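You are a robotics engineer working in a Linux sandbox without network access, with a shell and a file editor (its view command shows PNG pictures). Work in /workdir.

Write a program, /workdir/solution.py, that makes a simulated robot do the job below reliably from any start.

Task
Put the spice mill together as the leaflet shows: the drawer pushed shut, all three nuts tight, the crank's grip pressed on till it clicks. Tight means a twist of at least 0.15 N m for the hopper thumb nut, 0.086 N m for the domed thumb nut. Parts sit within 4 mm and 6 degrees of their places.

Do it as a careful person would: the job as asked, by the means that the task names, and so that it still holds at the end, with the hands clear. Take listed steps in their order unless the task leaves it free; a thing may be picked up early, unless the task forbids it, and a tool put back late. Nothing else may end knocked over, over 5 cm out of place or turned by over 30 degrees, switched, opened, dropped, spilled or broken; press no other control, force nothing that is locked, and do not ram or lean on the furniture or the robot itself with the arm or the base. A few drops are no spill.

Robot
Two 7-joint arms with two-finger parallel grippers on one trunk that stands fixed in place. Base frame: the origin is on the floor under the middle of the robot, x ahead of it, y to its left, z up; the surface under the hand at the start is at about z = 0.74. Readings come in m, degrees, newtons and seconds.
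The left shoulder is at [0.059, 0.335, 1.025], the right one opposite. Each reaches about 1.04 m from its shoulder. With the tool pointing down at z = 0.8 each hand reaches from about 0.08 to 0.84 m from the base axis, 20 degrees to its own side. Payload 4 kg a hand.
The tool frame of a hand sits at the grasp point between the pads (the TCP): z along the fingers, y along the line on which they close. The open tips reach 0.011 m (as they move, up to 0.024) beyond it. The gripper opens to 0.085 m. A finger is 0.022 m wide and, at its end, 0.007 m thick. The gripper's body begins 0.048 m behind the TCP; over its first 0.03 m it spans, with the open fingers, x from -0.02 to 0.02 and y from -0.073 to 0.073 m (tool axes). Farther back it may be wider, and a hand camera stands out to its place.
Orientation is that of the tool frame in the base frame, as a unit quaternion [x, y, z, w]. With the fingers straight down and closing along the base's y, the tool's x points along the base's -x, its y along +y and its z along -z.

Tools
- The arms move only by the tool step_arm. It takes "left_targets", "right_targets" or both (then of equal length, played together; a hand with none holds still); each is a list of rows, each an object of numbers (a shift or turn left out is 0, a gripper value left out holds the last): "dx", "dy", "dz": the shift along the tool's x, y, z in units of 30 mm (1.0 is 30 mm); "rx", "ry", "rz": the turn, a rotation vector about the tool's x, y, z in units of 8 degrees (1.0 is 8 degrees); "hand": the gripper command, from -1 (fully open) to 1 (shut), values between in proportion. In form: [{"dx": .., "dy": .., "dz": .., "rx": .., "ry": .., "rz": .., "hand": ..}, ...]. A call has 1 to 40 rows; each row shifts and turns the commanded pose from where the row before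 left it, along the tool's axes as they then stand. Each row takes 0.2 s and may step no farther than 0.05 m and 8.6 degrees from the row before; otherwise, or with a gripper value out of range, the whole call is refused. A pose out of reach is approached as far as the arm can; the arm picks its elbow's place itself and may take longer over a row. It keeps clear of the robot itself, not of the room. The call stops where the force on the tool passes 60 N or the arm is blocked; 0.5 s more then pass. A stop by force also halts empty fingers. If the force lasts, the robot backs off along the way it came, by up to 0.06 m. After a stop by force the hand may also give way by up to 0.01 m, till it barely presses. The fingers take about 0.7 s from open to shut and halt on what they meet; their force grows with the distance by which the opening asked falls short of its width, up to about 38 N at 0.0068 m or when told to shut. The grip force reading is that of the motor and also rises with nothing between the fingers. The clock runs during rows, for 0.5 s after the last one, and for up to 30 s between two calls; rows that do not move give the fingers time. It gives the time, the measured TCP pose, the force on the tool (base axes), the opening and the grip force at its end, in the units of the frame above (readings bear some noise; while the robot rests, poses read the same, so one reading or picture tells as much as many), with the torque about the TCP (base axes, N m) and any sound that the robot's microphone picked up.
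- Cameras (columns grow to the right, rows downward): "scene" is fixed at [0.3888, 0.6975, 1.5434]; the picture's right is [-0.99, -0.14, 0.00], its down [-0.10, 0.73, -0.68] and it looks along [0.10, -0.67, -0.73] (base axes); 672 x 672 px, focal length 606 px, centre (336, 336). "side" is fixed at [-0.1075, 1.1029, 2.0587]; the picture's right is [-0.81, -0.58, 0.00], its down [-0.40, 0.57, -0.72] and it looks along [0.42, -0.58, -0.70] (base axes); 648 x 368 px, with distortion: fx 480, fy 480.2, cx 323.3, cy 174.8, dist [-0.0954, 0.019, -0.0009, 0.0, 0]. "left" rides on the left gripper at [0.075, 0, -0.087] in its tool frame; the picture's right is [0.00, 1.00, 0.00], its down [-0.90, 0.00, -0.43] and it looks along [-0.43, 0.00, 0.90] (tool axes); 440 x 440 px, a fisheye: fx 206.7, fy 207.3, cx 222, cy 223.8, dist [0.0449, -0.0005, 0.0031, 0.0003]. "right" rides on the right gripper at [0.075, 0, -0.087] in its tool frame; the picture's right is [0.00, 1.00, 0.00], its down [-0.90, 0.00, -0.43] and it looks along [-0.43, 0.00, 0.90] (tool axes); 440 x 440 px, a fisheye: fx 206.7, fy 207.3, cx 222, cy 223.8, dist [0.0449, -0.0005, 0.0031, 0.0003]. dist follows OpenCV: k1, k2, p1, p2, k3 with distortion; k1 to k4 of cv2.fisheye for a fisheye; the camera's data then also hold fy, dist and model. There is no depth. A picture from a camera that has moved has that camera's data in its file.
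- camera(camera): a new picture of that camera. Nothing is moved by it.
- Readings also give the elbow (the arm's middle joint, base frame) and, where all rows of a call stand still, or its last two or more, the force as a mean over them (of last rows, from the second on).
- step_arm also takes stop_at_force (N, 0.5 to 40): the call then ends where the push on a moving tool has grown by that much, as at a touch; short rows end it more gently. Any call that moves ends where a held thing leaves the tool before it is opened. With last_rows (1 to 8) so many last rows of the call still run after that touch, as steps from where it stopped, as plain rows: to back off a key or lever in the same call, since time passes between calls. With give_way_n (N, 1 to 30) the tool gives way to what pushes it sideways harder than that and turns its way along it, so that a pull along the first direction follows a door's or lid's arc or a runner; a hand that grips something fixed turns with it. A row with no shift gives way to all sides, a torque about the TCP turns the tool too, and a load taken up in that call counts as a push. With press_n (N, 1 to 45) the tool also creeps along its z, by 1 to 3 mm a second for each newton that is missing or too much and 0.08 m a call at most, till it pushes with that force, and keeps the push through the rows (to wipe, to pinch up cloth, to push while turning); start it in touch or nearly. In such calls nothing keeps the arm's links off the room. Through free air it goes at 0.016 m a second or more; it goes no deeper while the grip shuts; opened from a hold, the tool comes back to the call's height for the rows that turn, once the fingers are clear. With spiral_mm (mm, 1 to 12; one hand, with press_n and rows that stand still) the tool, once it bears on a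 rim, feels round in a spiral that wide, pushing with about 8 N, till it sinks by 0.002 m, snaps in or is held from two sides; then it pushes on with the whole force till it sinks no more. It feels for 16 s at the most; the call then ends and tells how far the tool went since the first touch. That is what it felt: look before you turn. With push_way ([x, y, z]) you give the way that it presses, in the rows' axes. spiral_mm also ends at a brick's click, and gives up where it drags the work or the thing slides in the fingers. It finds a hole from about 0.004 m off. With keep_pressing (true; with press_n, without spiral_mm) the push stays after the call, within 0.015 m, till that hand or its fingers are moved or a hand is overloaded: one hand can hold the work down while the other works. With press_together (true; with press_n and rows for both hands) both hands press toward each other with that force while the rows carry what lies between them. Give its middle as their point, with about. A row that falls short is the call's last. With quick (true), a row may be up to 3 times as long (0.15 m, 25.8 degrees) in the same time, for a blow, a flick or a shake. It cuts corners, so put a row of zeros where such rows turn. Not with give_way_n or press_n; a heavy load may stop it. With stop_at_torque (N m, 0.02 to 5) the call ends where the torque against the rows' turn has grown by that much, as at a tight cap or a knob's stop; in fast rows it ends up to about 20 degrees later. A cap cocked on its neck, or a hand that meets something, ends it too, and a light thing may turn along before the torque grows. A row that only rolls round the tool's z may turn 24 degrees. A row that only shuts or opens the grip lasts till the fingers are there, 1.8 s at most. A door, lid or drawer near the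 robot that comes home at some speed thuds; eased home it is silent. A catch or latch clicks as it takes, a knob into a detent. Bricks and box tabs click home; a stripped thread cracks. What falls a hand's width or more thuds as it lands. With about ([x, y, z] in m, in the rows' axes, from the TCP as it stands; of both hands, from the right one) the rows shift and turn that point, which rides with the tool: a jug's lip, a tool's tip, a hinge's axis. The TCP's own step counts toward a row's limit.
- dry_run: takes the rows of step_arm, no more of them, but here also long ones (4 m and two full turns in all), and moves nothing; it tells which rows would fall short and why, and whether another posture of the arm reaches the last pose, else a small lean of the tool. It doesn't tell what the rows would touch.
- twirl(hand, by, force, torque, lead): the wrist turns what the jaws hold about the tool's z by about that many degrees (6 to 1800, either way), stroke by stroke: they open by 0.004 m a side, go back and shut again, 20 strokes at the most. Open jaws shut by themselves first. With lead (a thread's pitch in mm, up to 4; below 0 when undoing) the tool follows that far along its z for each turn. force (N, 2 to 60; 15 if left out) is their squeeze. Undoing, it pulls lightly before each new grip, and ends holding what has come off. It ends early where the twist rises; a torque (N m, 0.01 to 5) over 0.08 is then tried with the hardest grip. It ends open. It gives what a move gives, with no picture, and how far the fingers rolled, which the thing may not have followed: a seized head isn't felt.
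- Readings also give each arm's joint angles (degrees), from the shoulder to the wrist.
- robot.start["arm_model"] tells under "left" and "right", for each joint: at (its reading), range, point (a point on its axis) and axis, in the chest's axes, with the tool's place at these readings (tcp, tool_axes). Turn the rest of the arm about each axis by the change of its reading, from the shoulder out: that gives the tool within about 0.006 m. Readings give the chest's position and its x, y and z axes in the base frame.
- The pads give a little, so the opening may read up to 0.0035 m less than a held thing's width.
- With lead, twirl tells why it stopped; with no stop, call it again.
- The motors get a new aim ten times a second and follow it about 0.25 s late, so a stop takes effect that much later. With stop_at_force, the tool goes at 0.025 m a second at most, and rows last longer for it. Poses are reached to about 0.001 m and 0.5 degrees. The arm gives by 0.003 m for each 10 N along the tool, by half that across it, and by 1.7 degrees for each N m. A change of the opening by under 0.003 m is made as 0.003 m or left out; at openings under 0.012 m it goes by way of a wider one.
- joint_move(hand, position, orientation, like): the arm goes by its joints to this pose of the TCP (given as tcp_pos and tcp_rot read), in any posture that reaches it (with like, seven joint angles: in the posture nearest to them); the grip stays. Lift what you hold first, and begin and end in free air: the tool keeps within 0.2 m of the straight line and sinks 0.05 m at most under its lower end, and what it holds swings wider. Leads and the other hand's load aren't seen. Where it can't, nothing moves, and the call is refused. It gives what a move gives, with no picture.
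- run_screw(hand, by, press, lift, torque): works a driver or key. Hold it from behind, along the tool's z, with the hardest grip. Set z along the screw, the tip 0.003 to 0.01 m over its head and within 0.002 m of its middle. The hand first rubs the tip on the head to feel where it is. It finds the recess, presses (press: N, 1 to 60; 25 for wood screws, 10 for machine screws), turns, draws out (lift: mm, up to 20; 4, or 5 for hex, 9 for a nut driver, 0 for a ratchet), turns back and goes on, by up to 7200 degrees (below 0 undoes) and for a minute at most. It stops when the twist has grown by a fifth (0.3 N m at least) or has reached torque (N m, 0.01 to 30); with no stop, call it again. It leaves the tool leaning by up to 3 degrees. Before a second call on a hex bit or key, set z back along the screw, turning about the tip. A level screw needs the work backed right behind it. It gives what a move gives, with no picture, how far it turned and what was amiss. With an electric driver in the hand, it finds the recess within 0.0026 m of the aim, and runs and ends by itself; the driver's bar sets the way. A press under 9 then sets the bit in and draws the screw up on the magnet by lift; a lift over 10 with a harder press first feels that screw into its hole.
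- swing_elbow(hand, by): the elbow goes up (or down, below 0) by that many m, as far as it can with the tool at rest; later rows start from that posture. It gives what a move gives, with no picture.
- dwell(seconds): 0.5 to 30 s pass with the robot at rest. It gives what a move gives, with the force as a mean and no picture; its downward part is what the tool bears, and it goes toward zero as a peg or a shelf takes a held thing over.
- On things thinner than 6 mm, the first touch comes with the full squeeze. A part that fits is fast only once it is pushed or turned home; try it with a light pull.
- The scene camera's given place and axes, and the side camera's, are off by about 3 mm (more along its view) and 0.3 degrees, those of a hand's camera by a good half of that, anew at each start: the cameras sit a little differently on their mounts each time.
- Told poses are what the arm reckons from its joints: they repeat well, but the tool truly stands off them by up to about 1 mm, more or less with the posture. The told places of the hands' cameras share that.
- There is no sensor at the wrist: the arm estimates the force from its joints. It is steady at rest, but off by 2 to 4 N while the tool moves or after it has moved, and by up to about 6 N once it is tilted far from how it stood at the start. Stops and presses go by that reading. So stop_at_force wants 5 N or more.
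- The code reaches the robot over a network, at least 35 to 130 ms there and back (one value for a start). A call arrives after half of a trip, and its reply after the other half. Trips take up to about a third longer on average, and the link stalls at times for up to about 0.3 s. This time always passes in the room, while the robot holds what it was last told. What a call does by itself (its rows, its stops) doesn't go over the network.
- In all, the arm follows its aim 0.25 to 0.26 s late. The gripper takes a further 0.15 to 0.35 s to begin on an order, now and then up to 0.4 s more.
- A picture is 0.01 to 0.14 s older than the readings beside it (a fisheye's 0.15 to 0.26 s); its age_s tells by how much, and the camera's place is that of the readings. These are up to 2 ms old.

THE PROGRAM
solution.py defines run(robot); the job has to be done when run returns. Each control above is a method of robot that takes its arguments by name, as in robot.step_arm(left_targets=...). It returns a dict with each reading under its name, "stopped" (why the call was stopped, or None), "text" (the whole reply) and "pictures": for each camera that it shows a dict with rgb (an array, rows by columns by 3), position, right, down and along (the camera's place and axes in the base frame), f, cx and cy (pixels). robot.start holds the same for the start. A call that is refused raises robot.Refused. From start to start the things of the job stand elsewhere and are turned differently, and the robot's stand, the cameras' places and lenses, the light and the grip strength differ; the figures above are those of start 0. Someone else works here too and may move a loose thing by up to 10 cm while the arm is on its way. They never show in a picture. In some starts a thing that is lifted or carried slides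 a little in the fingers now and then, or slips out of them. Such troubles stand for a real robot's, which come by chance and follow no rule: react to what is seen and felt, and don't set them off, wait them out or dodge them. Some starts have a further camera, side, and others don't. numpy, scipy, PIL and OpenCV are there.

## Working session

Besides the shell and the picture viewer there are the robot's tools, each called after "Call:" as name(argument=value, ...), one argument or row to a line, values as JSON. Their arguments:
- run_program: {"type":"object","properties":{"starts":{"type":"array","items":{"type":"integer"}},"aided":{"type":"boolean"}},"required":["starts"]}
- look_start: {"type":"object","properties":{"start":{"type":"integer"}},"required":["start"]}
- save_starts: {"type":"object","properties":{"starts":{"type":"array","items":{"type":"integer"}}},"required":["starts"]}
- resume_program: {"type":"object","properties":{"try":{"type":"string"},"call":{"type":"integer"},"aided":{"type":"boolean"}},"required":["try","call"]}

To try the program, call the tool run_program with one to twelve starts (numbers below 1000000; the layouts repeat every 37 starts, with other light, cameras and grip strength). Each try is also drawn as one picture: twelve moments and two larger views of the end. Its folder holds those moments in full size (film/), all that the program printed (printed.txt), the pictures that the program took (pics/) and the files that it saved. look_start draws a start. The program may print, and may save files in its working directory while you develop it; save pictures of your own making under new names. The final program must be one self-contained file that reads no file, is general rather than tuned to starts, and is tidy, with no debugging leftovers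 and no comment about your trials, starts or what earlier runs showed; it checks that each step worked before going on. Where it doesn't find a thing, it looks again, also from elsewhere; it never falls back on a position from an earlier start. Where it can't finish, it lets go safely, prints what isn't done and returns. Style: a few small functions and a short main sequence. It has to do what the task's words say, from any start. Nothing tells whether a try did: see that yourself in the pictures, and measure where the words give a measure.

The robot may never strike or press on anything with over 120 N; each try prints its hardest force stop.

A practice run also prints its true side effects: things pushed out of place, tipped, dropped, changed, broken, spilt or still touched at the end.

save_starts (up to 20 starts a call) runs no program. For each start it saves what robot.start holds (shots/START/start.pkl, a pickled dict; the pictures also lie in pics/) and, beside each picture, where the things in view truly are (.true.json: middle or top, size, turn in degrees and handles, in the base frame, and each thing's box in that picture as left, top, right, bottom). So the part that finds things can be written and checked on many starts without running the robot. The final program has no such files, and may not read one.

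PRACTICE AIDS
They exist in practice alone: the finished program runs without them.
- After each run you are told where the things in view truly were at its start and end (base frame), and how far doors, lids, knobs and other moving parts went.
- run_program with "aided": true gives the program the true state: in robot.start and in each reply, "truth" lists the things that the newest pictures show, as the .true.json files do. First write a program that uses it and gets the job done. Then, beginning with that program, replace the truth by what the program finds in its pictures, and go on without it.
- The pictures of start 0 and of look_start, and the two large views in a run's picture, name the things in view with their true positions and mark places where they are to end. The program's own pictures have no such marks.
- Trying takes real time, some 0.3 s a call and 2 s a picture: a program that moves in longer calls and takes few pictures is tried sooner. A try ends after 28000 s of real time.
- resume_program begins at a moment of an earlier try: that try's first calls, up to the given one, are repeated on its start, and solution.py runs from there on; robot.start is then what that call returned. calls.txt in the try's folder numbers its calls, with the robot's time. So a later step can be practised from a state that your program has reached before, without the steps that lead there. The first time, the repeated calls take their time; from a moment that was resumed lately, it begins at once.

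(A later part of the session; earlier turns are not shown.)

```bash
cd /workdir && cat src/h_skills.py
```

```text
# ---------------------------------------------------------------- looking round

def take_turn(arm, opening):
    if not arm.partner.busy:
        arm.partner.park()
    arm.set_fingers(opening)


def tour(arm, spots):
    """The views from above the spots."""
    take_turn(arm, FULL_OPENING)
    views, lowest = [], arm.bench.obstacles(arm.bench.leaflet).data[:, 2].max() + 50
    for x, y, z in spots:
        goal = shift(x, y, max(z, lowest)) @ turn(Z, 90 * arm.side) @ DOWN @ shift(-75)
        goal[1, 3] = np.clip(goal[1, 3], -430, 430)
        nearer = (shift(-back) @ goal for back in range(0, 400, 15))
        arm.go(next((pose for pose in nearer if arm.solve(pose) is not None), goal))
        views.append(arm.look())
    return views


def tour_board(arm, aside=0):
    spots = [(x + aside, (y + aside) * arm.side - 10, 165) for x, y in ((-85, 275), (125, 275), (125, 90), (-85, 90))]
    return tour(arm, apply(arm.bench.board.pose, spots))


def find_furniture(bench, aside):
    """Finds the board and the leaflet, tunes the cameras, and gives the close views of the board."""
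    views = {arm: [] for arm in bench.arms}
    for arm in bench.arms:
        arm.set_fingers(FULL_OPENING)
        views[arm].append(arm.look())
    for arm in bench.arms:
        arm.settle(arm.home, arm.solve(arm.home))
    for arm in bench.arms:
        views[arm] += tour(arm, [(540 + aside, 80 + 110 * arm.side, 1050)])
    find_board(bench, sum(views.values(), []))
    for arm in bench.arms:
        views[arm] += tour_board(arm, aside)
        arm.calibrate(views[arm])
        cast = colour_cast(bench, views[arm])
        arm.cast += cast
        for view in views[arm]:
            view.tint -= cast
    bench.board.pose = fit(bench.board.shape, bench.board.pose, sum(views.values(), []), [8, 8, 0.01, 0.01, 0.01, 2])
    find_leaflet(bench, sum(views.values(), []))
    return [view for some in views.values() for view in some[1:]]


def peek(bench, points, eyes):
    """A view of the points, past the fingers, from one of the eyes, the earlier ones preferred; or None."""
    options = []
    for (rank, eye), lean, yaw in itertools.product(enumerate(eyes), (0, 20, 40), range(0, 360, 30)):
        rays = unit(points - eye)
        tool = shift(*eye) @ turn(unit(np.cross(rays.mean(0), Z)), lean) @ turn(Z, yaw) @ DOWN @ shift(*-CAMERA_MOUNT[:3, 3])
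        askew = np.degrees(np.arccos(rays @ (tool @ CAMERA_MOUNT)[:3, 2])).max()
        if askew < 48 and hand_gap(tool, FULL_OPENING, np.concatenate([eye + far * rays for far in range(50, 141, 6)])) > 3:
            options += [(rank + (askew + lean) / 25 + 0.5 * (arm.aim is arm.home), arm, tool)
                        for arm in bench.arms if arm.spans(tool)]
    free = ((arm, tool) for _, arm, tool in sorted(options, key=first)
            if bench.clearance(tool, FULL_OPENING) > 22 and arm.solve(tool) is not None)
    for arm, tool in itertools.islice(free, 4):
        with contextlib.suppress(arm.robot.Refused):
            take_turn(arm, FULL_OPENING)
            arm.go(tool)
            return arm.look()
    return None


def peek_round(bench, spot):
    """Close views of a spot from up to three sides."""
    points = spot + grid(*[(-20, 0, 20)] * 2)
    views = [peek(bench, points, [spot + apply(turn(Z, side + aside), (far, 0, high))
                                  for far, high in ((70, 130), (110, 170)) for aside in (0, 30, -30)])
             for side in (90, 180, 270)]
    return [view for view in views if view]


def look_closer(bench, thing, poses, views):
    """Decides from close views at which of the poses, if any, the thing is."""
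    found, taken = [(0, None)], np.array([apply(other.pose, other.core) for other in bench.standing(thing)])
    for pose in poses:
        thing.pose, spot = pose, apply(pose, thing.core)
        if np.linalg.norm(taken - spot, axis=1).min() < 12:
            continue
        views = views + peek_round(bench, spot)
        found.append(match(bench, thing, spot, views, 12, propped=thing.period > 0))
        if found[-1][0] > PLAIN:
            break
    adopt(bench, thing, *max(found, key=first), views)


def survey(bench):
    """Looks the table over: is all where it was, and where is what is missing?"""
    aside, case = next(bench.asides), bench.case
    if bench.leaflet.pose is None:
        views = find_furniture(bench, aside)
    else:
        views = [view for arm in bench.arms for view in tour_board(arm, aside)]
        find_sheet(bench.board, [bench.board.pose], views, 42, 7)
    before = {thing: thing.pose for thing in (case, *bench.parts) if thing.seat is None}
    for thing, pose in before.items():
        if pose is not None and not confirm(bench, thing, nearest_views(bench, thing, pose[:3, 3], views), PLAIN):
            bench.put(thing, None)
    doubts = {}
    for thing, pose in before.items():
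        if thing.pose is None:
            spots = [*likely_spots(bench, thing, views), *([] if pose is None else [apply(pose, thing.core)])]
            doubts[thing] = search(bench, thing, spots, views)
        if case.pose is None:
            bench.put(case, before[case])
            raise Trouble("the case was not found")
        if thing is case and pose is not None:  # from above, its sides look much alike
            bench.put(case, max(all_round(case.pose, 90), key=lambda turned: turned[:3, 0] @ pose[:3, 0]))
    for thing, poses in doubts.items():
        if poses:
            look_closer(bench, thing, poses, views)


# ---------------------------------------------------------------- taking and leaving things

DITHER = [(0.42 * np.sqrt(k) * np.cos(2.4 * k), 0.42 * np.sqrt(k) * np.sin(2.4 * k)) for k in range(30)]


def sight(arm, thing, views=()):
    """Looks at a thing from where the hand is, to learn just where it stands."""
    views = [*views, arm.look()]
    if arm.held:
        refit(arm, views[-1])
    if not confirm(arm.bench, thing, views):
        thing.seat = thing.seat if thing.turned else None
        raise Trouble(f"the {thing.name} is not where it was")
    return views


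def refit(arm, view, lifted=True):
    """Corrects how the load sits in the hand; once lifted it can only sink, and swing about the line between the pads."""
    thing, before = arm.held, view.tool @ arm.in_hand
    pads = shift(*apply(view.tool, (tip_reach(arm.opening) - 6) * Z)) @ turn(Z, heading(view.tool[:3, 1]) - 90)
    lever = apply(inv(pads) @ before, thing.shape.middle)[0]
    slack = [0.1, 0.01, 2, 0.01, 0.2 + abs(lever) / 10, 0.01] if lifted else [1, 0.2, 0.01, 0.01, 0.01, 0.01]
    slips = [(0, 0), *itertools.product((2, 5), {0, np.clip(round(lever / 20), -1, 1) * 5})][:None if lifted else 1]
    poses = [fit(thing.shape, pads @ shift(z=-sink) @ turn(Y, swing) @ inv(pads) @ before, [view], slack, (), (3, 2, 2, 1.5), pads)
             for sink, swing in slips]
    arm.in_hand = inv(view.tool) @ max(poses, key=lambda pose: support(thing.shape, pose, [view])[0] + 0.05 * (pose is poses[0]))
    arm.check_load()


def reseat(bench, part, views):
    """Learns from the views just how a mounted part sits in the case."""
    pose = fit(part.shape, part.pose, views, [2, 2, 0.01, 0.01, 0.01, 3 if part.period else 0.01],
               bench.hiders(part, part.pose), (3, 2, 2, 1.5))
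    part.pose, part.seat = pose, inv(bench.case.pose) @ pose


def come_down(arm, thing, hold):
    """Brings the open hand round a thing, by sight."""
    take_turn(arm, hold.width + SPARE_OPENING)
    arm.go(shift(z=50) @ thing.pose @ hold.pose)
    before, views = thing.pose, sight(arm, thing)
    if np.linalg.norm(thing.pose[:3, 3] - before[:3, 3]) > 6 and effort(arm, thing, thing.pose, hold) == np.inf:
        raise Trouble(f"the {thing.name} has moved")
    arm.line(shift(z=22) @ thing.pose @ hold.pose, 12)
    sight(arm, thing, views)
    tool = thing.pose @ hold.pose
    tool = shift(z=max(0, 0.7 - arm.bench.headroom(tool, hold.width))) @ tool
    if not arm.line(tool, 5, stop_at_force=7):
        raise Trouble(f"the fingers met something at the {thing.name}")
    arm.settle(tool)


def pick(arm, thing, hold, pose):
    arm.bench.put(thing, pose)
    come_down(arm, thing, hold)
    arm.set_fingers(0)
    if not max(2, hold.width - 5) < arm.opening < hold.width + 3:
        raise Trouble(f"the fingers did not close on the {thing.name}")
    arm.held, arm.hold, arm.in_hand = thing, hold, inv(arm.pose) @ thing.pose
    arm.in_hand[1, 3] = inv(hold.pose)[1, 3]
    refit(arm, arm.look(), lifted=False)
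    arm.rise(15, 5)
    refit(arm, arm.look())


def put_down(arm, goal):
    """Leaves the load at goal and looks how it has come to stand."""
    bench, thing = arm.bench, arm.held
    arm.go(shift(z=14) @ goal @ inv(arm.in_hand), 12)
    refit(arm, arm.look())
    arm.line(shift(z=5) @ goal @ inv(arm.in_hand), 5)
    arm.line(shift(z=-1) @ goal @ inv(arm.in_hand), 2, stop_at_force=5)
    arm.release()
    arm.withdraw()
    bench.put(thing, goal)
    sight(arm, thing)


def with_neighbours(bench, thing):
    """The thing and then the loose parts close to it."""
    gaps = [(np.linalg.norm(apply(part.pose, part.shape.skin) - apply(thing.pose, thing.core), axis=1).min(), part)
            for part in bench.parts if part is not thing and part.pose is not None and part.seat is None]
    return [thing] + [part for gap, part in sorted(gaps, key=first) if gap < thing.radius + 60]


def set_aside(bench, wanted):
    """Takes a thing to a free spot; where the hand cannot get at it, it takes a neighbour away instead."""
    for thing in with_neighbours(bench, wanted):
        plan = plan_move(bench, thing)
        if plan:
            arm, hold, pose, goal = plan
            pick(arm, thing, hold, pose)
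            return put_down(arm, goal)
    raise Trouble(f"there is no way to take hold of the {wanted.name}")


def fetch(bench, thing):
    """Picks a part up for one of its seats, after standing it up within reach if need be; gives the arm and the seat."""
    if thing.pose is None:
        raise Trouble(f"the {thing.name} was not found")
    for _ in range(6):
        plan = tilt_of(thing.pose) < 2.5 and plan_mounting(bench, thing, [bench.case.pose @ seat for seat in thing.seats])
        if plan:
            arm, hold, pose, goal = plan
            pick(arm, thing, hold, pose)
            return arm, inv(bench.case.pose) @ goal
        set_aside(bench, thing)
    raise Trouble(f"the {thing.name} could not be made ready")


def sink(arm, seat, feel):
    """Lets the load down, with feel in a spiral wherever it is held up; gives how far over its seat it stays."""
    def height():
        return (inv(arm.bench.case.pose @ seat) @ arm.load)[2, 3]

    before = np.inf
    while 2.5 < height() < before - 1.5:
        arm.rise(-2 - height(), 2, stop_at_force=5)
        before = height()
        if feel and before > 2.5:
            arm.follow([arm.aim] * 3, press_n=8, spiral_mm=3)
    return height()


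def lower(arm, seat):
    """Brings the load to its seat by sight and feel; gives the seat. A spiral would only turn the crank under the grip."""
    bench, thing, crank = arm.bench, arm.held, arm.bench.things["crank"]
    on_crank, height = thing.name == "grip", thing.entry + 1

    def over(x, y, z):
        return bench.case.pose @ shift(x, y, z) @ seat @ inv(arm.in_hand)

    arm.go(over(0, 0, thing.entry + 30), 12)
    sight(arm, bench.case)
    arm.line(over(0, 0, thing.entry + 5), 10)
    for x, y in DITHER[:None if on_crank else 6]:
        views = sight(arm, bench.case)
        if on_crank:
            reseat(bench, crank, views)
            seat = shift(*apply(crank.seat, (CRANK_PIN, 0, 7)) - seat[:3, 3]) @ seat
        arm.settle(over(x, y, height + 2))
        height = sink(arm, seat, not on_crank)
        if height < 2.5:
            return seat
        arm.rise(5)
    arm.rise(thing.entry + 10 - height, 5)
    raise Trouble(f"the {thing.name} did not go down on its seat")


def leave(arm, seat):
    """Lets go of a mounted part and looks that it stays on its seat."""
    bench, thing = arm.bench, arm.held
    arm.release()
    thing.seat = seat
    arm.rise(50, 10)
    if best_fit(bench, thing, [bench.case.pose @ seat], sight(arm, bench.case), (3, 2, 1.5))[0] < 0.15:
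        thing.seat = thing.pose = None
        raise Trouble(f"the {thing.name} is not on its seat")


def look_on_seat(bench, thing):
    """A part that is nowhere on the table may have dropped on its seat."""
    pose = bench.case.pose @ thing.seats[0]
    views = peek_round(bench, apply(pose, thing.core))
    if views and confirm(bench, bench.case, views) and best_fit(bench, thing, [pose], views, (3, 2, 1.5))[0] > 0.46:
        thing.pose, thing.seat = pose, thing.seats[0]


def mount(bench, thing):
    if thing.pose is None:
        look_on_seat(bench, thing)
    if thing.seat is None:
        arm, seat = fetch(bench, thing)
        leave(arm, lower(arm, seat))


def let_go(bench):
    """Frees both hands: a load is set down, fingers are opened and drawn back."""
    for arm in sorted(bench.arms, key=lambda arm: tilt_of(arm.pose), reverse=True):
        if arm.held:
            arm.rise(30, 10)
            thing, hold = arm.held, dataclasses.replace(arm.hold, pose=inv(arm.in_hand))
            spots = free_spots(bench, thing)[:60:4]
            goals = (resting_place(arm, thing, hold, tilt, spots, onward)
                     for onward in (thing is not bench.case, False) for tilt in thing.tilts)
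            put_down(arm, next((goal for goal in goals if goal is not None), bench.resting(thing, thing.pose)))
        elif arm.aim is not arm.home:
            arm.set_fingers(min(FULL_OPENING, arm.opening + 10))
            arm.withdraw()
```

```bash
cd /workdir && cat src/i_steps.py
```

```text
# ---------------------------------------------------------------- the steps of the leaflet

FRONT, SHUT = np.array([0, -58.5, 30]), shift(0, -6, FLOOR)
HOPPER_NUT_TWIST, DOMED_NUT_TWIST = 0.15, 0.086


def find_parts(bench):
    for _ in range(3):
        survey(bench)
        if all(part.pose is not None for part in bench.parts):
            break


def view_front(bench, pose, spots, sideways):
    """A view of the side of the case that is its front if it has this pose; None if no hand gets there."""
    eyes = [FRONT + (x, -out, up) for out, up in spots for x in sideways]
    return peek(bench, apply(pose, [FRONT + (x, -5, -5) for x in range(-54, 55, 9)]), apply(pose, eyes))


def openness(view, pose):
    """How much darker the middle of the front is than the ends of the walls beside it."""
    def shade(xs):
        points = apply(pose, [(x, FRONT[1], z) for x in xs for z in range(14, 36, 2)])
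        return np.log(np.median(view.image[view.index(view.project(points))][:, 0]) + 5)
    return max(shade(side * np.arange(50, 57)) - shade(side * np.arange(38, 45)) for side in (-1, 1))


def find_front(bench):
    case, signs = bench.case, []
    for spin in (0, 180):
        view = view_front(bench, case.pose @ turn(Z, spin), ((130, 125), (110, 150), (160, 165), (80, 150), (110, 200)),
                          (0, 40, -40, 80, -80))
        signs.append(openness(view, case.pose @ turn(Z, spin)) if view and confirm(bench, case, [view]) else None)
    if signs == [None, None]:
        raise Trouble("the sides of the case could not be seen")
    bench.put(case, case.pose @ turn(Z, 180 * np.argmax([0.3 if sign is None else sign for sign in signs])))


def place_case(bench):
    """Sees to it that the case stands in reach, with room before its open side."""
    if bench.site is None or np.linalg.norm(apply(bench.case.pose - bench.site, FRONT)) > 20:
        find_front(bench)
    for _ in range(10):
        bench.site, blockers = plan_site(bench)
        if blockers:
            set_aside(bench, blockers[0])
        elif bench.site is bench.case.pose:
            return
        else:
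            arm, hold, pose, goal = plan_mounting(bench, bench.case, [bench.site])
            pick(arm, bench.case, hold, pose)
            put_down(arm, goal)
    raise Trouble("no room could be made before the case")


def insert_drawer(bench):
    case, drawer = bench.case, bench.things["drawer"]
    place_case(bench)
    arm, _ = fetch(bench, drawer)

    def at(y, x=0.0, z=0.0):
        return case.pose @ shift(x, y, FLOOR + 2.2 + z) @ inv(arm.in_hand)

    arm.go(at(-135), 8)
    for x, z in ((0, 0), (0, 2), (1.2, 0.5), (-1.2, 0.5), (0, -1.5), (0, 4)):
        for _ in range(2):
            sight(arm, case)
            arm.settle(at(-127, x, z))
        free = arm.line(at(-108, x, z), 3, stop_at_force=6)
        sight(arm, case)
        if free and (inv(case.pose) @ arm.load)[1, 3] > -110:
            break
        arm.line(at(-132), 5)
    else:
        raise Trouble("the drawer did not go into the case")
    for y in (-85, -52):
        arm.line(at(y), 4, stop_at_force=8)
        sight(arm, case)
    drawer.seat = inv(case.pose) @ arm.load
    arm.release()
    arm.rise(60, 10)
    bench.site = None


def drawer_out(bench):
    """Looks how far the drawer stands out of the case."""
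    case, drawer = bench.case, bench.things["drawer"]
    view = view_front(bench, case.pose, ((110, 150), (70, 160), (30, 190)), (100, -100, 140, -140, 50, -50))
    if view is None or not confirm(bench, case, [view]):
        raise Trouble("the front of the case could not be seen")
    hiders, poses = bench.hiders(drawer, case.pose), [case.pose @ shift(y=-out) @ SHUT for out in range(80)]
    out = np.argmax([support(drawer.shape, pose, [view], hiders)[0] + knob_sign(bench, drawer, pose, [view]) for pose in poses])
    drawer.pose, drawer.seat = poses[out], shift(y=-out) @ SHUT
    return out


def shut_drawer(bench):
    """Pushes the knob with the edge of the shut fingers till the drawer is seen to be home."""
    for _ in range(4):
        out = drawer_out(bench)
        if out < 2:
            return
        arm, home = plan_push(bench, out)
        if arm is None:
            break
        outward = -bench.case.pose[:3, 1]
        take_turn(arm, 0)
        arm.go(shift(*(out + 12) * outward) @ home, 10)
        arm.line(shift(*-3 * outward) @ home, 4, stop_at_force=8)
        arm.line(shift(*25 * outward) @ home, 10)
        bench.things["drawer"].seat = SHUT
        bench.put(bench.case, bench.case.pose)
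    raise Trouble("the drawer is not shut")


def turn_nut(arm, nut, angle, torque):
    """Screws the nut on till the twist rises to torque, and centres the open hand on it again; tells whether it rose."""
    rolled, risen = arm.twirl(angle, torque)
    nut.turned += rolled
    nut.seat = shift(z=-min(THREAD, nut.turned / 360)) @ nut.seats[0]
    nut.pose = at_height(nut.pose, (arm.bench.case.pose @ nut.seat)[2, 3])
    arm.settle(shift(*(nut.pose @ nut.holds[0].pose)[:3, 3]) @ turn(Z, lean_and_yaw(arm.pose)[3]) @ DOWN)
    return risen


def run_down(arm, nut):
    """Starts a nut on its thread under a light push, and turns it till it bears."""
    _, nut.pose = easiest(arm, nut, nut.alike(nut.pose), nut.holds[0])
    come_down(arm, nut, nut.holds[0])
    arm.set_fingers(nut.width - 3)
    arm.follow([arm.aim @ turn(Z, 6 * k) for k in range(6)], press_n=4)
    if not any(turn_nut(arm, nut, 580, 0.12) and nut.turned > 300 * THREAD for _ in range(8)):
        raise Trouble(f"the {nut.name} did not go down its thread")


def tighten(arm, nut, needed):
    """Twists a nut well over what is needed, as far as the grip holds, and checks that it turns no more."""
    turn_nut(arm, nut, 45, needed + 0.05)
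    for margin in (0.025, 0.025, 0.01, 0.01):
        before = nut.turned
        if turn_nut(arm, nut, 25, needed + margin) and nut.turned < before + 10:
            arm.rise(50, 10)
            return
    raise Trouble(f"the {nut.name} did not get tight")


def fit_nut(bench, nut):
    mount(bench, nut)
    arm = min(bench.arms, key=lambda arm: easiest(arm, nut, nut.alike(nut.pose), nut.holds[0])[0] + (arm.aim is arm.home))
    run_down(arm, nut)
    tighten(arm, nut, HOPPER_NUT_TWIST)


def square_spindle(bench, seat):
    """Pinches the spindle's square and turns it to suit the crank's seat; learns just where the spindle stands."""
    case, spindle = bench.case, bench.things["spindle"]
    hold = shift(z=64 + tip_reach(7)) @ DOWN
    _, arm, yaw = min(((abs(joints[6]) + 50 * (arm.aim is arm.home), arm, yaw) for arm in bench.arms
                       for yaw in heading(seat[:3, 0]) + np.arange(0, 360, 90)
                       if (joints := arm.solve(shift(z=30) @ spindle.pose @ turn(Z, yaw - heading(spindle.seat[:3, 0])) @ hold)) is not None),
                      key=first, default=(0, None, 0))
    if arm is None:
        raise Trouble("no hand reaches the spindle")

    def pinch(spin, up=0):
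        return case.pose @ shift(*spindle.seat[:3, 3] + up * Z) @ turn(Z, yaw + spin) @ hold

    take_turn(arm, 18)
    arm.go(pinch(0, 25))
    reseat(bench, spindle, sight(arm, case))
    arm.line(pinch(0), 5, stop_at_force=6)
    for spin in (0, 45, 22, -22):
        arm.line(pinch(spin))
        arm.set_fingers(0)
        arm.follow([arm.aim] * 3)
        if arm.opening < 7.9:
            break
        arm.set_fingers(18)
    arm.line(pinch(0))
    arm.set_fingers(18)
    arm.rise(25)
    spindle.seat = shift(*spindle.seat[:3, 3]) @ turn(Z, yaw)
    reseat(bench, spindle, sight(arm, case))


def fit_crank(bench):
    crank, (cost, seat) = bench.things["crank"], plan_crank(bench)
    if cost == np.inf:
        raise Trouble("no hand could steady the crank")
    if crank.seat is None and crank.pose is not None:
        square_spindle(bench, seat)
    crank.seats = [shift(*bench.things["spindle"].seat[:2, 3]) @ seat]
    mount(bench, crank)


def read_crank(bench):
    """Looks where the crank points."""
    case, crank = bench.case, bench.things["crank"]
    eyes = [(x, y, z) for z in (165, 200) for x, y in ((60, 70), (60, -70), (130, 0), (-20, 0))]
    view = peek(bench, apply(crank.pose, grid(range(0, 100, 12), (-10, 10))), apply(crank.pose, eyes))
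    if view is None or not confirm(bench, case, [view]):
        raise Trouble("the crank could not be seen")
    crank.pose = max(all_round(crank.pose, 3), key=lambda pose: support(crank.shape, pose, [view])[0])
    reseat(bench, crank, [view])


def centre_square(arm, nut):
    """Easing the nut takes the spindle to the middle of its play in the crank; a push holds it there as the nut goes home."""
    arm.roll((60 - arm.side * arm.joints[6]) / 12, 12)
    arm.settle(arm.aim)
    arm.set_fingers(0)
    arm.roll(-10, 12)
    arm.follow([arm.aim @ turn(Z, max(0, angle)) for angle in range(-50, 91, 10)], press_n=10)
    arm.settle(arm.pose)
    arm.set_fingers(nut.width + 10)


def fit_dome(bench):
    """Screws the domed nut on while the other hand keeps the crank, and with it the spindle, from turning."""
    dome = bench.things["domed nut"]
    dome.seats = all_round(shift(*bench.things["spindle"].seat[:2, 3], DOME_SEAT + THREAD))
    mount(bench, dome)
    read_crank(bench)
    _, arm, tool = plan_steadying(bench, bench.things["crank"].pose)
    if arm is None:
        raise Trouble("no hand reaches the crank's end")
    take_turn(arm, 40)
    arm.go(tool @ shift(z=-35))
    if not arm.line(tool, 6, stop_at_force=7):
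        raise Trouble("the fingers met the crank")
    arm.set_fingers(22)
    arm.busy = True
    try:
        run_down(arm.partner, dome)
        centre_square(arm.partner, dome)
        tighten(arm.partner, dome, DOMED_NUT_TWIST)
    finally:
        arm.busy = False
    arm.partner.park()
    arm.set_fingers(40)
    arm.withdraw()


def press_grip(bench, grip):
    """Presses on the grip with the shut fingers till it snaps, then lifts the crank's end by as much as it gave."""
    hold = grip.holds[0]
    _, pose, arm = min(((cost + (arm.aim is arm.home), pose, arm) for arm in bench.arms
                        for cost, pose in [easiest(arm, grip, grip.alike(grip.pose), hold)]), key=first)
    on_top = shift(z=35 - grip.tips + tip_reach(0) - tip_reach(hold.width)) @ pose @ hold.pose
    take_turn(arm, 0)
    arm.go(shift(z=10) @ on_top, 5)
    arm.rise(-20, 2, stop_at_force=5)
    for force in range(12, 40, 6):
        if "snap" not in bench.sounds:
            arm.follow([arm.aim] * 8, press_n=force)
    sag = np.clip(on_top[2, 3] - arm.pose[2, 3], 0, 6)
    arm.rise(18, 6)
    arm.set_fingers(hold.width + SPARE_OPENING)
    arm.settle(shift(z=25) @ pose @ hold.pose)
    arm.rise(-25 - sag, 5, stop_at_force=7)
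    arm.set_fingers(0)
    arm.rise(sag, 1, stop_at_force=8)
    arm.set_fingers(hold.width + SPARE_OPENING)
    arm.rise(50, 10)


def fit_grip(bench):
    crank, grip = bench.things["crank"], bench.things["grip"]
    read_crank(bench)
    grip.seats = all_round(crank.seat @ shift(CRANK_PIN, 0, 7))
    if grip.seat is not None:
        grip.seat, grip.pose = grip.seats[0], bench.case.pose @ grip.seats[0]
    bench.sounds = ""
    mount(bench, grip)
    press_grip(bench, grip)
    if "snap" not in bench.sounds:
        raise Trouble("the grip did not click")


def on(name, action):
    return lambda bench: action(bench, bench.things[name])


STEPS = {
    "find the parts": find_parts,
    "stand the case in reach": place_case,
    "slide the drawer in": insert_drawer,
    "push the drawer shut": shut_drawer,
    "set the grinding ring in": on("ring", mount),
    "set the spindle in": on("spindle", mount),
    "set the hopper on": on("hopper", mount),
    "tighten the first hopper nut": on("first nut", fit_nut),
    "tighten the second hopper nut": on("second nut", fit_nut),
    "set the crank on": fit_crank,
    "tighten the domed nut": fit_dome,
    "press the grip on": fit_grip,
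    "see that the drawer is still shut": shut_drawer,
}


def stand_clear(bench):
    for arm in bench.arms:
        arm.park()


def succeeds(robot, bench, *actions):
    try:
        for action in actions:
            action(bench)
    except (Trouble, robot.Refused) as trouble:
        print("Trouble:", trouble)
        return False
    return True


def carry_out(robot, bench, step):
    """Does a step; after a trouble it frees the hands, looks the table over anew and tries again."""
    return succeeds(robot, bench, step) or any(succeeds(robot, bench, let_go, survey, step) for _ in range(9))


def run(robot):
    bench, left = Bench(robot), list(STEPS)
    while left and carry_out(robot, bench, STEPS[left[0]]):
        left.pop(0)
    if not any(succeeds(robot, bench, let_go, stand_clear) for _ in range(3)):
        left.append("take the hands clear")
    print("Not done: " + "; ".join(left) if left else "The spice mill is put together.")
```

```bash
cd /workdir && cat src/e_bench.py src/c_vision.py; cat tools/replay.py; cat exp/drops.py; cat exp/full.py
```

```text
# ---------------------------------------------------------------- what stands where

@functools.lru_cache(16)
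def cloud(placed):
    points = [np.zeros((1, 3))] + [apply(np.reshape(pose, (4, 4)), shape.skin) for shape, pose in placed]
    return cKDTree(np.concatenate(points), leafsize=64, balanced_tree=False, compact_nodes=False)


@contextlib.contextmanager
def supposing(poses):
    """Gives things other poses for a while, to try a plan out."""
    before = {thing: thing.pose for thing in poses}
    for thing, pose in poses.items():
        thing.pose = pose
    try:
        yield
    finally:
        for thing, pose in before.items():
            thing.pose = pose


class Bench:
    """The two arms, and what is known of the things on the table."""

    def __init__(self, robot):
        self.sounds = ""  # what the microphone has picked up
        self.arms = [Arm(robot, name, self) for name in ("left", "right")]
        self.things = make_things()
        self.board, self.leaflet, self.case, *self.parts = self.things.values()
        self.asides = itertools.cycle((0, 25, -25))  # each look round is taken from other spots than the last
        self.site = None  # the pose for the case while room has to be kept for it and for the drawer

    def standing(self, *without):
        return [thing for thing in self.things.values() if thing.pose is not None and thing not in without]

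    def riders(self, thing):
        return [part for part in self.parts if thing is self.case and part.seat is not None]

    def put(self, thing, pose):
        """Notes the pose of a thing, and of all that is mounted on it."""
        thing.pose = pose
        for part in self.riders(thing):
            part.pose = None if pose is None else pose @ part.seat

    def ground(self, points, rim=0):
        if self.board.pose is None:
            return np.full(np.shape(points)[:-1], BOARD_TOP)
        x, y, _ = np.moveaxis(apply(inv(self.board.pose), points), -1, 0)
        on_rail = (np.abs(x + 80) < 20 + rim) & (np.abs(np.abs(y + 156.5) - 31.5) < 4 + rim)
        return np.where((np.abs(x) < 165 + rim) & (np.abs(y) < 300 + rim), BOARD_TOP + 8 * on_rail, TABLE_TOP)

    def resting(self, thing, pose):
        """The pose lowered or raised till the thing touches the board or the table."""
        points = apply(pose, thing.shape.edges[:, 0])
        return shift(z=np.max(self.ground(points, -1.5) - points[:, 2])) @ pose

    def obstacles(self, *without):
        return cloud(tuple((thing.shape, tuple(thing.pose.ravel())) for thing in self.standing(*without)))

    def skyline(self, *without):
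        """The height over which the way is free even where a loose part has been moved unseen."""
        return max((BOARD_TOP + part.shape.high[2] if part.pose is None else apply(part.pose, part.shape.skin)[:, 2].max()
                    for part in self.parts if part.seat is None and part not in without), default=BOARD_TOP) + 5

    def headroom(self, tool, opening):
        corners = apply(tool, box_corners(hand_boxes(opening)).reshape(-1, 3))
        return np.min(corners[:, 2] - self.ground(corners, 1))

    def room(self, thing, pose):
        """How near the thing would come to anything else at this pose, up to 40 mm."""
        skin = apply(pose, thing.shape.skin[::len(thing.shape.skin) // 700 + 1])
        return min(40, self.obstacles(thing, *self.riders(thing)).query(skin, distance_upper_bound=40)[0].min())

    def clearance(self, tool, opening, held=None, in_hand=None):
        """How near the hand and its load come to anything, up to 40 mm."""
        gap = min(hand_gap(tool, opening, self.obstacles(held, *self.riders(held)).data), self.headroom(tool, opening))
        if held:
            pose = tool @ in_hand
            return min(gap, self.room(held, pose), pose[2, 3] - self.resting(held, pose)[2, 3])
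        return gap

    def hiders(self, thing, pose):
        """The shapes and poses of what may hide the thing if it has this pose."""
        riders = self.riders(thing)
        return [(part.shape, pose @ part.seat) for part in riders] + [
            (other.shape, other.pose) for other in self.standing(thing, self.board, self.leaflet, *riders)
            if np.linalg.norm(other.pose[:3, 3] - pose[:3, 3]) < 220]

# ---------------------------------------------------------------- pictures

OPPONENT = np.array([[1, 1, 1], [2.4, -2.4, 0], [1.2, 1.2, -2.4]], np.float32).T / 3


class View:
    """A picture of a hand's fisheye camera, with the pose of that camera and of the hand."""

    def __init__(self, picture, pose, tool, opening):
        self.tool = tool
        self.place(pose)
        self.focal, self.centre = np.array([picture["f"], picture["fy"]]), np.array([picture["cx"], picture["cy"]])
        self.bend = np.append(picture["dist"][::-1], 1.0)
        self.rgb = cv2.GaussianBlur(picture["rgb"].astype(np.float32), (0, 0), 0.5)
        self.image = self.rgb @ OPPONENT
        self.tint = -np.diff(np.log(self.rgb + 10), axis=2)
        self.free = np.zeros(self.rgb.shape[:2], np.uint8)
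        self.free[4:-4, 4:-4] = 1
        self.free &= cv2.circle(np.zeros_like(self.free), tuple(self.centre.astype(int)), 240, 1, -1)
        for corners in box_corners(hand_boxes(opening)[:7]).astype(float):
            frame = (corners[:, None] + np.linspace(0, 1, 5)[:, None, None, None] * (corners - corners[:, None]))
            cv2.fillConvexPoly(self.free, cv2.convexHull(self.project(apply(tool, frame.reshape(-1, 3))).astype(np.int32)), 0)

    def place(self, pose):
        self.eye, self.from_base = pose[:3, 3], inv(pose)

    def project(self, points):
        local = apply(self.from_base, points)
        radius = np.hypot(local[..., :1], local[..., 1:2]) + 1e-9
        angle = np.minimum(np.arctan2(radius, local[..., 2:]), 1.6)
        return self.centre + self.focal * local[..., :2] / radius * angle * np.polyval(self.bend, angle ** 2)

    def index(self, pixels):
        index = np.clip(np.rint(pixels).astype(int), 0, np.array(self.free.shape[::-1]) - 1)
        return index[..., 1], index[..., 0]

    def shows(self, pixels):
        return self.free[self.index(pixels)] > 0

    def ridges(self):
        """How clearly an edge runs through each pixel, for each of eight directions."""
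        smooth = cv2.GaussianBlur(self.image, (0, 0), 0.6)
        down, right = np.gradient(smooth, axis=(0, 1)) / (smooth[..., :1] + 25)
        slopes = np.array([np.linalg.norm(right * np.cos(a) + down * np.sin(a), axis=2) for a in np.arange(8) * np.pi / 8])
        return np.clip((np.roll(slopes, 4, 0) - slopes) / 0.05 - 0.15, 0, 1).astype(np.float32)

    def knots(self):
        """Where edges of all directions lie close together, as round a small thing."""
        return np.sort([cv2.GaussianBlur(ridge, (0, 0), 5) for ridge in self.ridges], 0)[:4].mean(0)

    def sees(self, points, others=()):
        seen = self.shows(self.project(points))
        for other, place in others:
            if seen.any():
                seen[seen] = ~other.hides(apply(inv(place), points[seen]), apply(inv(place), self.eye))
        return seen

    def tints(self, points, others=()):
        return self.tint[self.index(self.project(points[self.sees(points, others)]))]

    def sample(self, image, pixels):
        pixels = pixels.astype(np.float32)
        return cv2.remap(image, pixels[..., 0], pixels[..., 1], cv2.INTER_CUBIC, borderMode=cv2.BORDER_REPLICATE)

    def outline(self, shape, pose):
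        return shape.outline(apply(inv(pose), self.eye))

    def edges(self, shape, pose, others=()):
        """The edge points of a shape, in its own frame, that this picture should show."""
        edges = self.outline(shape, pose)
        return edges[self.sees(apply(pose, edges[:, 0]), others)]

    def probe(self, edges, pose, reach):
        """For each edge point: its pixel, its normal, and the offset and contrast of the nearest edge across it."""
        pixels = self.project(apply(pose, edges[:, 0]))
        along = unit(self.project(apply(pose, edges[:, 0] + 0.1 * edges[:, 1])) - pixels)
        normal = along @ [[0, 1], [-1, 0]]
        offsets = np.arange(-reach - 1, reach + 1.1, 0.5)
        line = pixels[:, None] + offsets[:, None] * normal[:, None]
        before, middle, after = (self.sample(self.image, line + k * along[:, None]) for k in (-1, 0, 1))
        level = middle[:, 1:-1, 0] + 25
        across = np.linalg.norm((before + middle + after)[:, 2:] - (before + middle + after)[:, :-2], axis=2) / 3
        slope = across / level
        left, peak, right = across[:, :-2], across[:, 1:-1], across[:, 2:]
        contrast = (slope - np.linalg.norm(after - before, axis=2)[:, 1:-1] / 2 / level)[:, 1:-1]
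        merit = np.sqrt(np.clip(contrast, 0, 0.15)) * np.exp(-(offsets[2:-2] / reach) ** 2)
        merit *= (peak >= left) & (peak > right)
        best = np.arange(len(edges)), merit.argmax(1)
        fine = 0.25 * (left - right)[best] / np.minimum((left + right - 2 * peak)[best], -1e-6)
        return pixels, normal, offsets[2:-2][best[1]] + np.clip(fine, -0.5, 0.5), contrast[best] * (merit[best] > 0)


def nudged(pose, step, pivot):
    """The pose turned about pivot and shifted, by a step given in the base frame."""
    return shift(*pivot + step[:3]) @ turn(step[3:], 1) @ shift(*-pivot) @ pose


def fit(shape, pose, views, slack, others=(), reaches=(5, 4, 3, 2, 2, 1.5), frame=None):
    """Draws a shape onto the edges in the views; slack is how far it may shift along and turn about the frame's axes."""
    frame = shift(*pose[:3, 3]) if frame is None else frame
    axes, pivot = np.kron(np.eye(2), frame[:3, :3]), frame[:3, 3]
    prior, total = axes @ np.diag(1 / np.square(slack)) @ axes.T, np.zeros(6)
    for count, reach in enumerate(reaches):
        if count % 3 == 0:
            outlines = [(view, view.edges(shape, pose, others)) for view in views]
        rows, gaps, weights = [np.zeros((0, 6))], [[]], [[]]
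        for view, edges in outlines:
            if len(edges):
                pixels, normal, offset, contrast = view.probe(edges, pose, reach)
                points = apply(pose, edges[:, 0])
                pull = np.sum((view.project(points + 0.1 * np.eye(3)[:, None]) - pixels) * normal, 2).T / 0.1
                rows.append(np.hstack([pull, np.radians(np.cross(points - pivot, pull))]))
                gaps.append(offset)
                weights.append(np.clip(contrast / 0.06 - 0.15, 0, 1))
        rows, gaps, weights, step = np.vstack(rows), np.concatenate(gaps), np.concatenate(weights), np.zeros(6)
        for width in (reach, reach / 2, reach / 3, reach / 3):
            trust = weights / (1 + ((gaps - rows @ step) / width) ** 2) ** 2 / width ** 2 / 4
            step = np.linalg.solve(rows.T * trust @ rows + prior, rows.T * trust @ gaps - prior @ total)
        pose, pivot, total = nudged(pose, step, pivot), pivot + step[:3], total + step
    return pose


def support(shape, pose, views, others=()):
    """The share of the shape's edges that the views show, and the number of edge points tested."""
    found = [[]]
    for view in views:
        edges = view.edges(shape, pose, others)
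        if len(edges):
            _, _, offset, contrast = view.probe(edges, pose, 1.5)
            found.append(np.clip(contrast / 0.05 - 0.15, 0, 1) * np.exp(-(offset / 1.1) ** 2))
    found = np.concatenate(found)
    return found.sum() / (len(found) + 5), len(found)


def scan(shape, pose, views, offsets):
    """Roughly how well the views show the shape when it is shifted by each of the offsets."""
    found, tested = 0, 0
    for view in views:
        edges = shape.sketch(tuple(np.rint(5 * unit(apply(inv(pose), view.eye) - shape.middle))))
        points = apply(pose, edges[:, 0])
        along = view.project(apply(pose, edges[:, 0] + edges[:, 1])) - view.project(points)
        direction = np.rint(heading(along.T) / 22.5).astype(int) % 8
        index = view.index(view.project(points + offsets[:, None]))
        found = found + np.mean(view.ridges[(direction, *index)] * view.free[index], 1)
        tested = tested + np.mean(view.free[index], 1)
    return found / (tested + 0.3)
# a bench and views as they were in a logged run
import sys; sys.path.insert(0,'/workdir/tools')
from plans import *
def replay(run,a,b):
    ck=sorted(glob.glob(rundir(run)+'/ck_*.pkl')); cks=[pickle.load(open(c,'rb')) for c in ck]
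    d=([c for c in cks if c['n']<=a] or cks[:1])[-1]; B=empty_bench(); B.site=d['site']
    for k,v in d['things'].items(): vars(B.things[k]).update(v)
    V=[]
    for n in vlist(run):
        if a<=n<=b:
            v=vload(run,n); v.n=n; v.tint-=d['arms'][v.d['hand']]['cast']; V.append(v)
    for k,p in V[-1].d['poses'].items(): B.things[k].pose=p
    return B,V
# practice only: lets parts go at a random point of a carry, to see how the recovery copes
DONE = set(); _follow = Arm.follow
def follow(self, poses, **o):
    t = self.held
    if t and not o and len(poses) > 6 and sys._getframe(1).f_code.co_name == 'go' and t.name not in DONE and t.name != 'case':
        DONE.add(t.name)
        if RNG.random() < (0.9 if t.period else 0.55):
            k = int(RNG.integers(0, min(len(poses), 38) - 4)); rows = self.rows(poses[:k + 4])
            rows[self.name + '_targets'][k]['hand'] = float(1 - 2 * (self.hold.width + 8) / 85)
            self.read(self.robot.step_arm(**rows)); self.aim = self.pose
            say('DROP', t.name, k, 'of', len(poses), 'sole %.0f' % self.sole(self.pose), 'mill %.0f' % np.hypot(*(self.load - self.bench.case.pose)[:2, 3]), self.load[:3, 3])
            self.held = None; self.bench.put(t, None); raise Trouble(f'the {t.name} slipped (test)')
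    return _follow(self, poses, **o)
Arm.follow = follow
def carry_out(robot, bench, step):
    return succeeds(robot, bench, step) or any(succeeds(robot, bench, let_go, survey, step) for _ in range(4))
def grip_only(bench):
    crank, grip = bench.things["crank"], bench.things["grip"]
    grip.seats = all_round(crank.seat @ shift(CRANK_PIN, 0, 7)); mount(bench, grip)
def main(bench, left):
    global RNG
    RNG = np.random.default_rng(int(abs(ROBOT.start['left_tcp_pos'][0] * 1e4 + ROBOT.start['right_tcp_pos'][1] * 1e6)))
    STEPS.update({"tighten the first hopper nut": on("first nut", mount), "tighten the second hopper nut": on("second nut", mount),
                  "tighten the domed nut": on("domed nut", mount), "press the grip on": grip_only, "see that the drawer is still shut": stand_clear})
    while not steps(bench, left):
        name = left.pop(0); say('SKIP', name)
        if 'nut' not in name and 'grip' not in name and 'drawer' not in name: break
        for t in bench.parts:
            if t.seat is None and t.name.split()[0] in name: bench.parts.remove(t)
    any(succeeds(ROBOT, bench, let_go, stand_clear) for _ in range(3)); say('LEFT', left)
def main(bench, left):
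    steps(bench, left); any(succeeds(ROBOT, bench, let_go, stand_clear) for _ in range(3)); say('LEFT', left)
```

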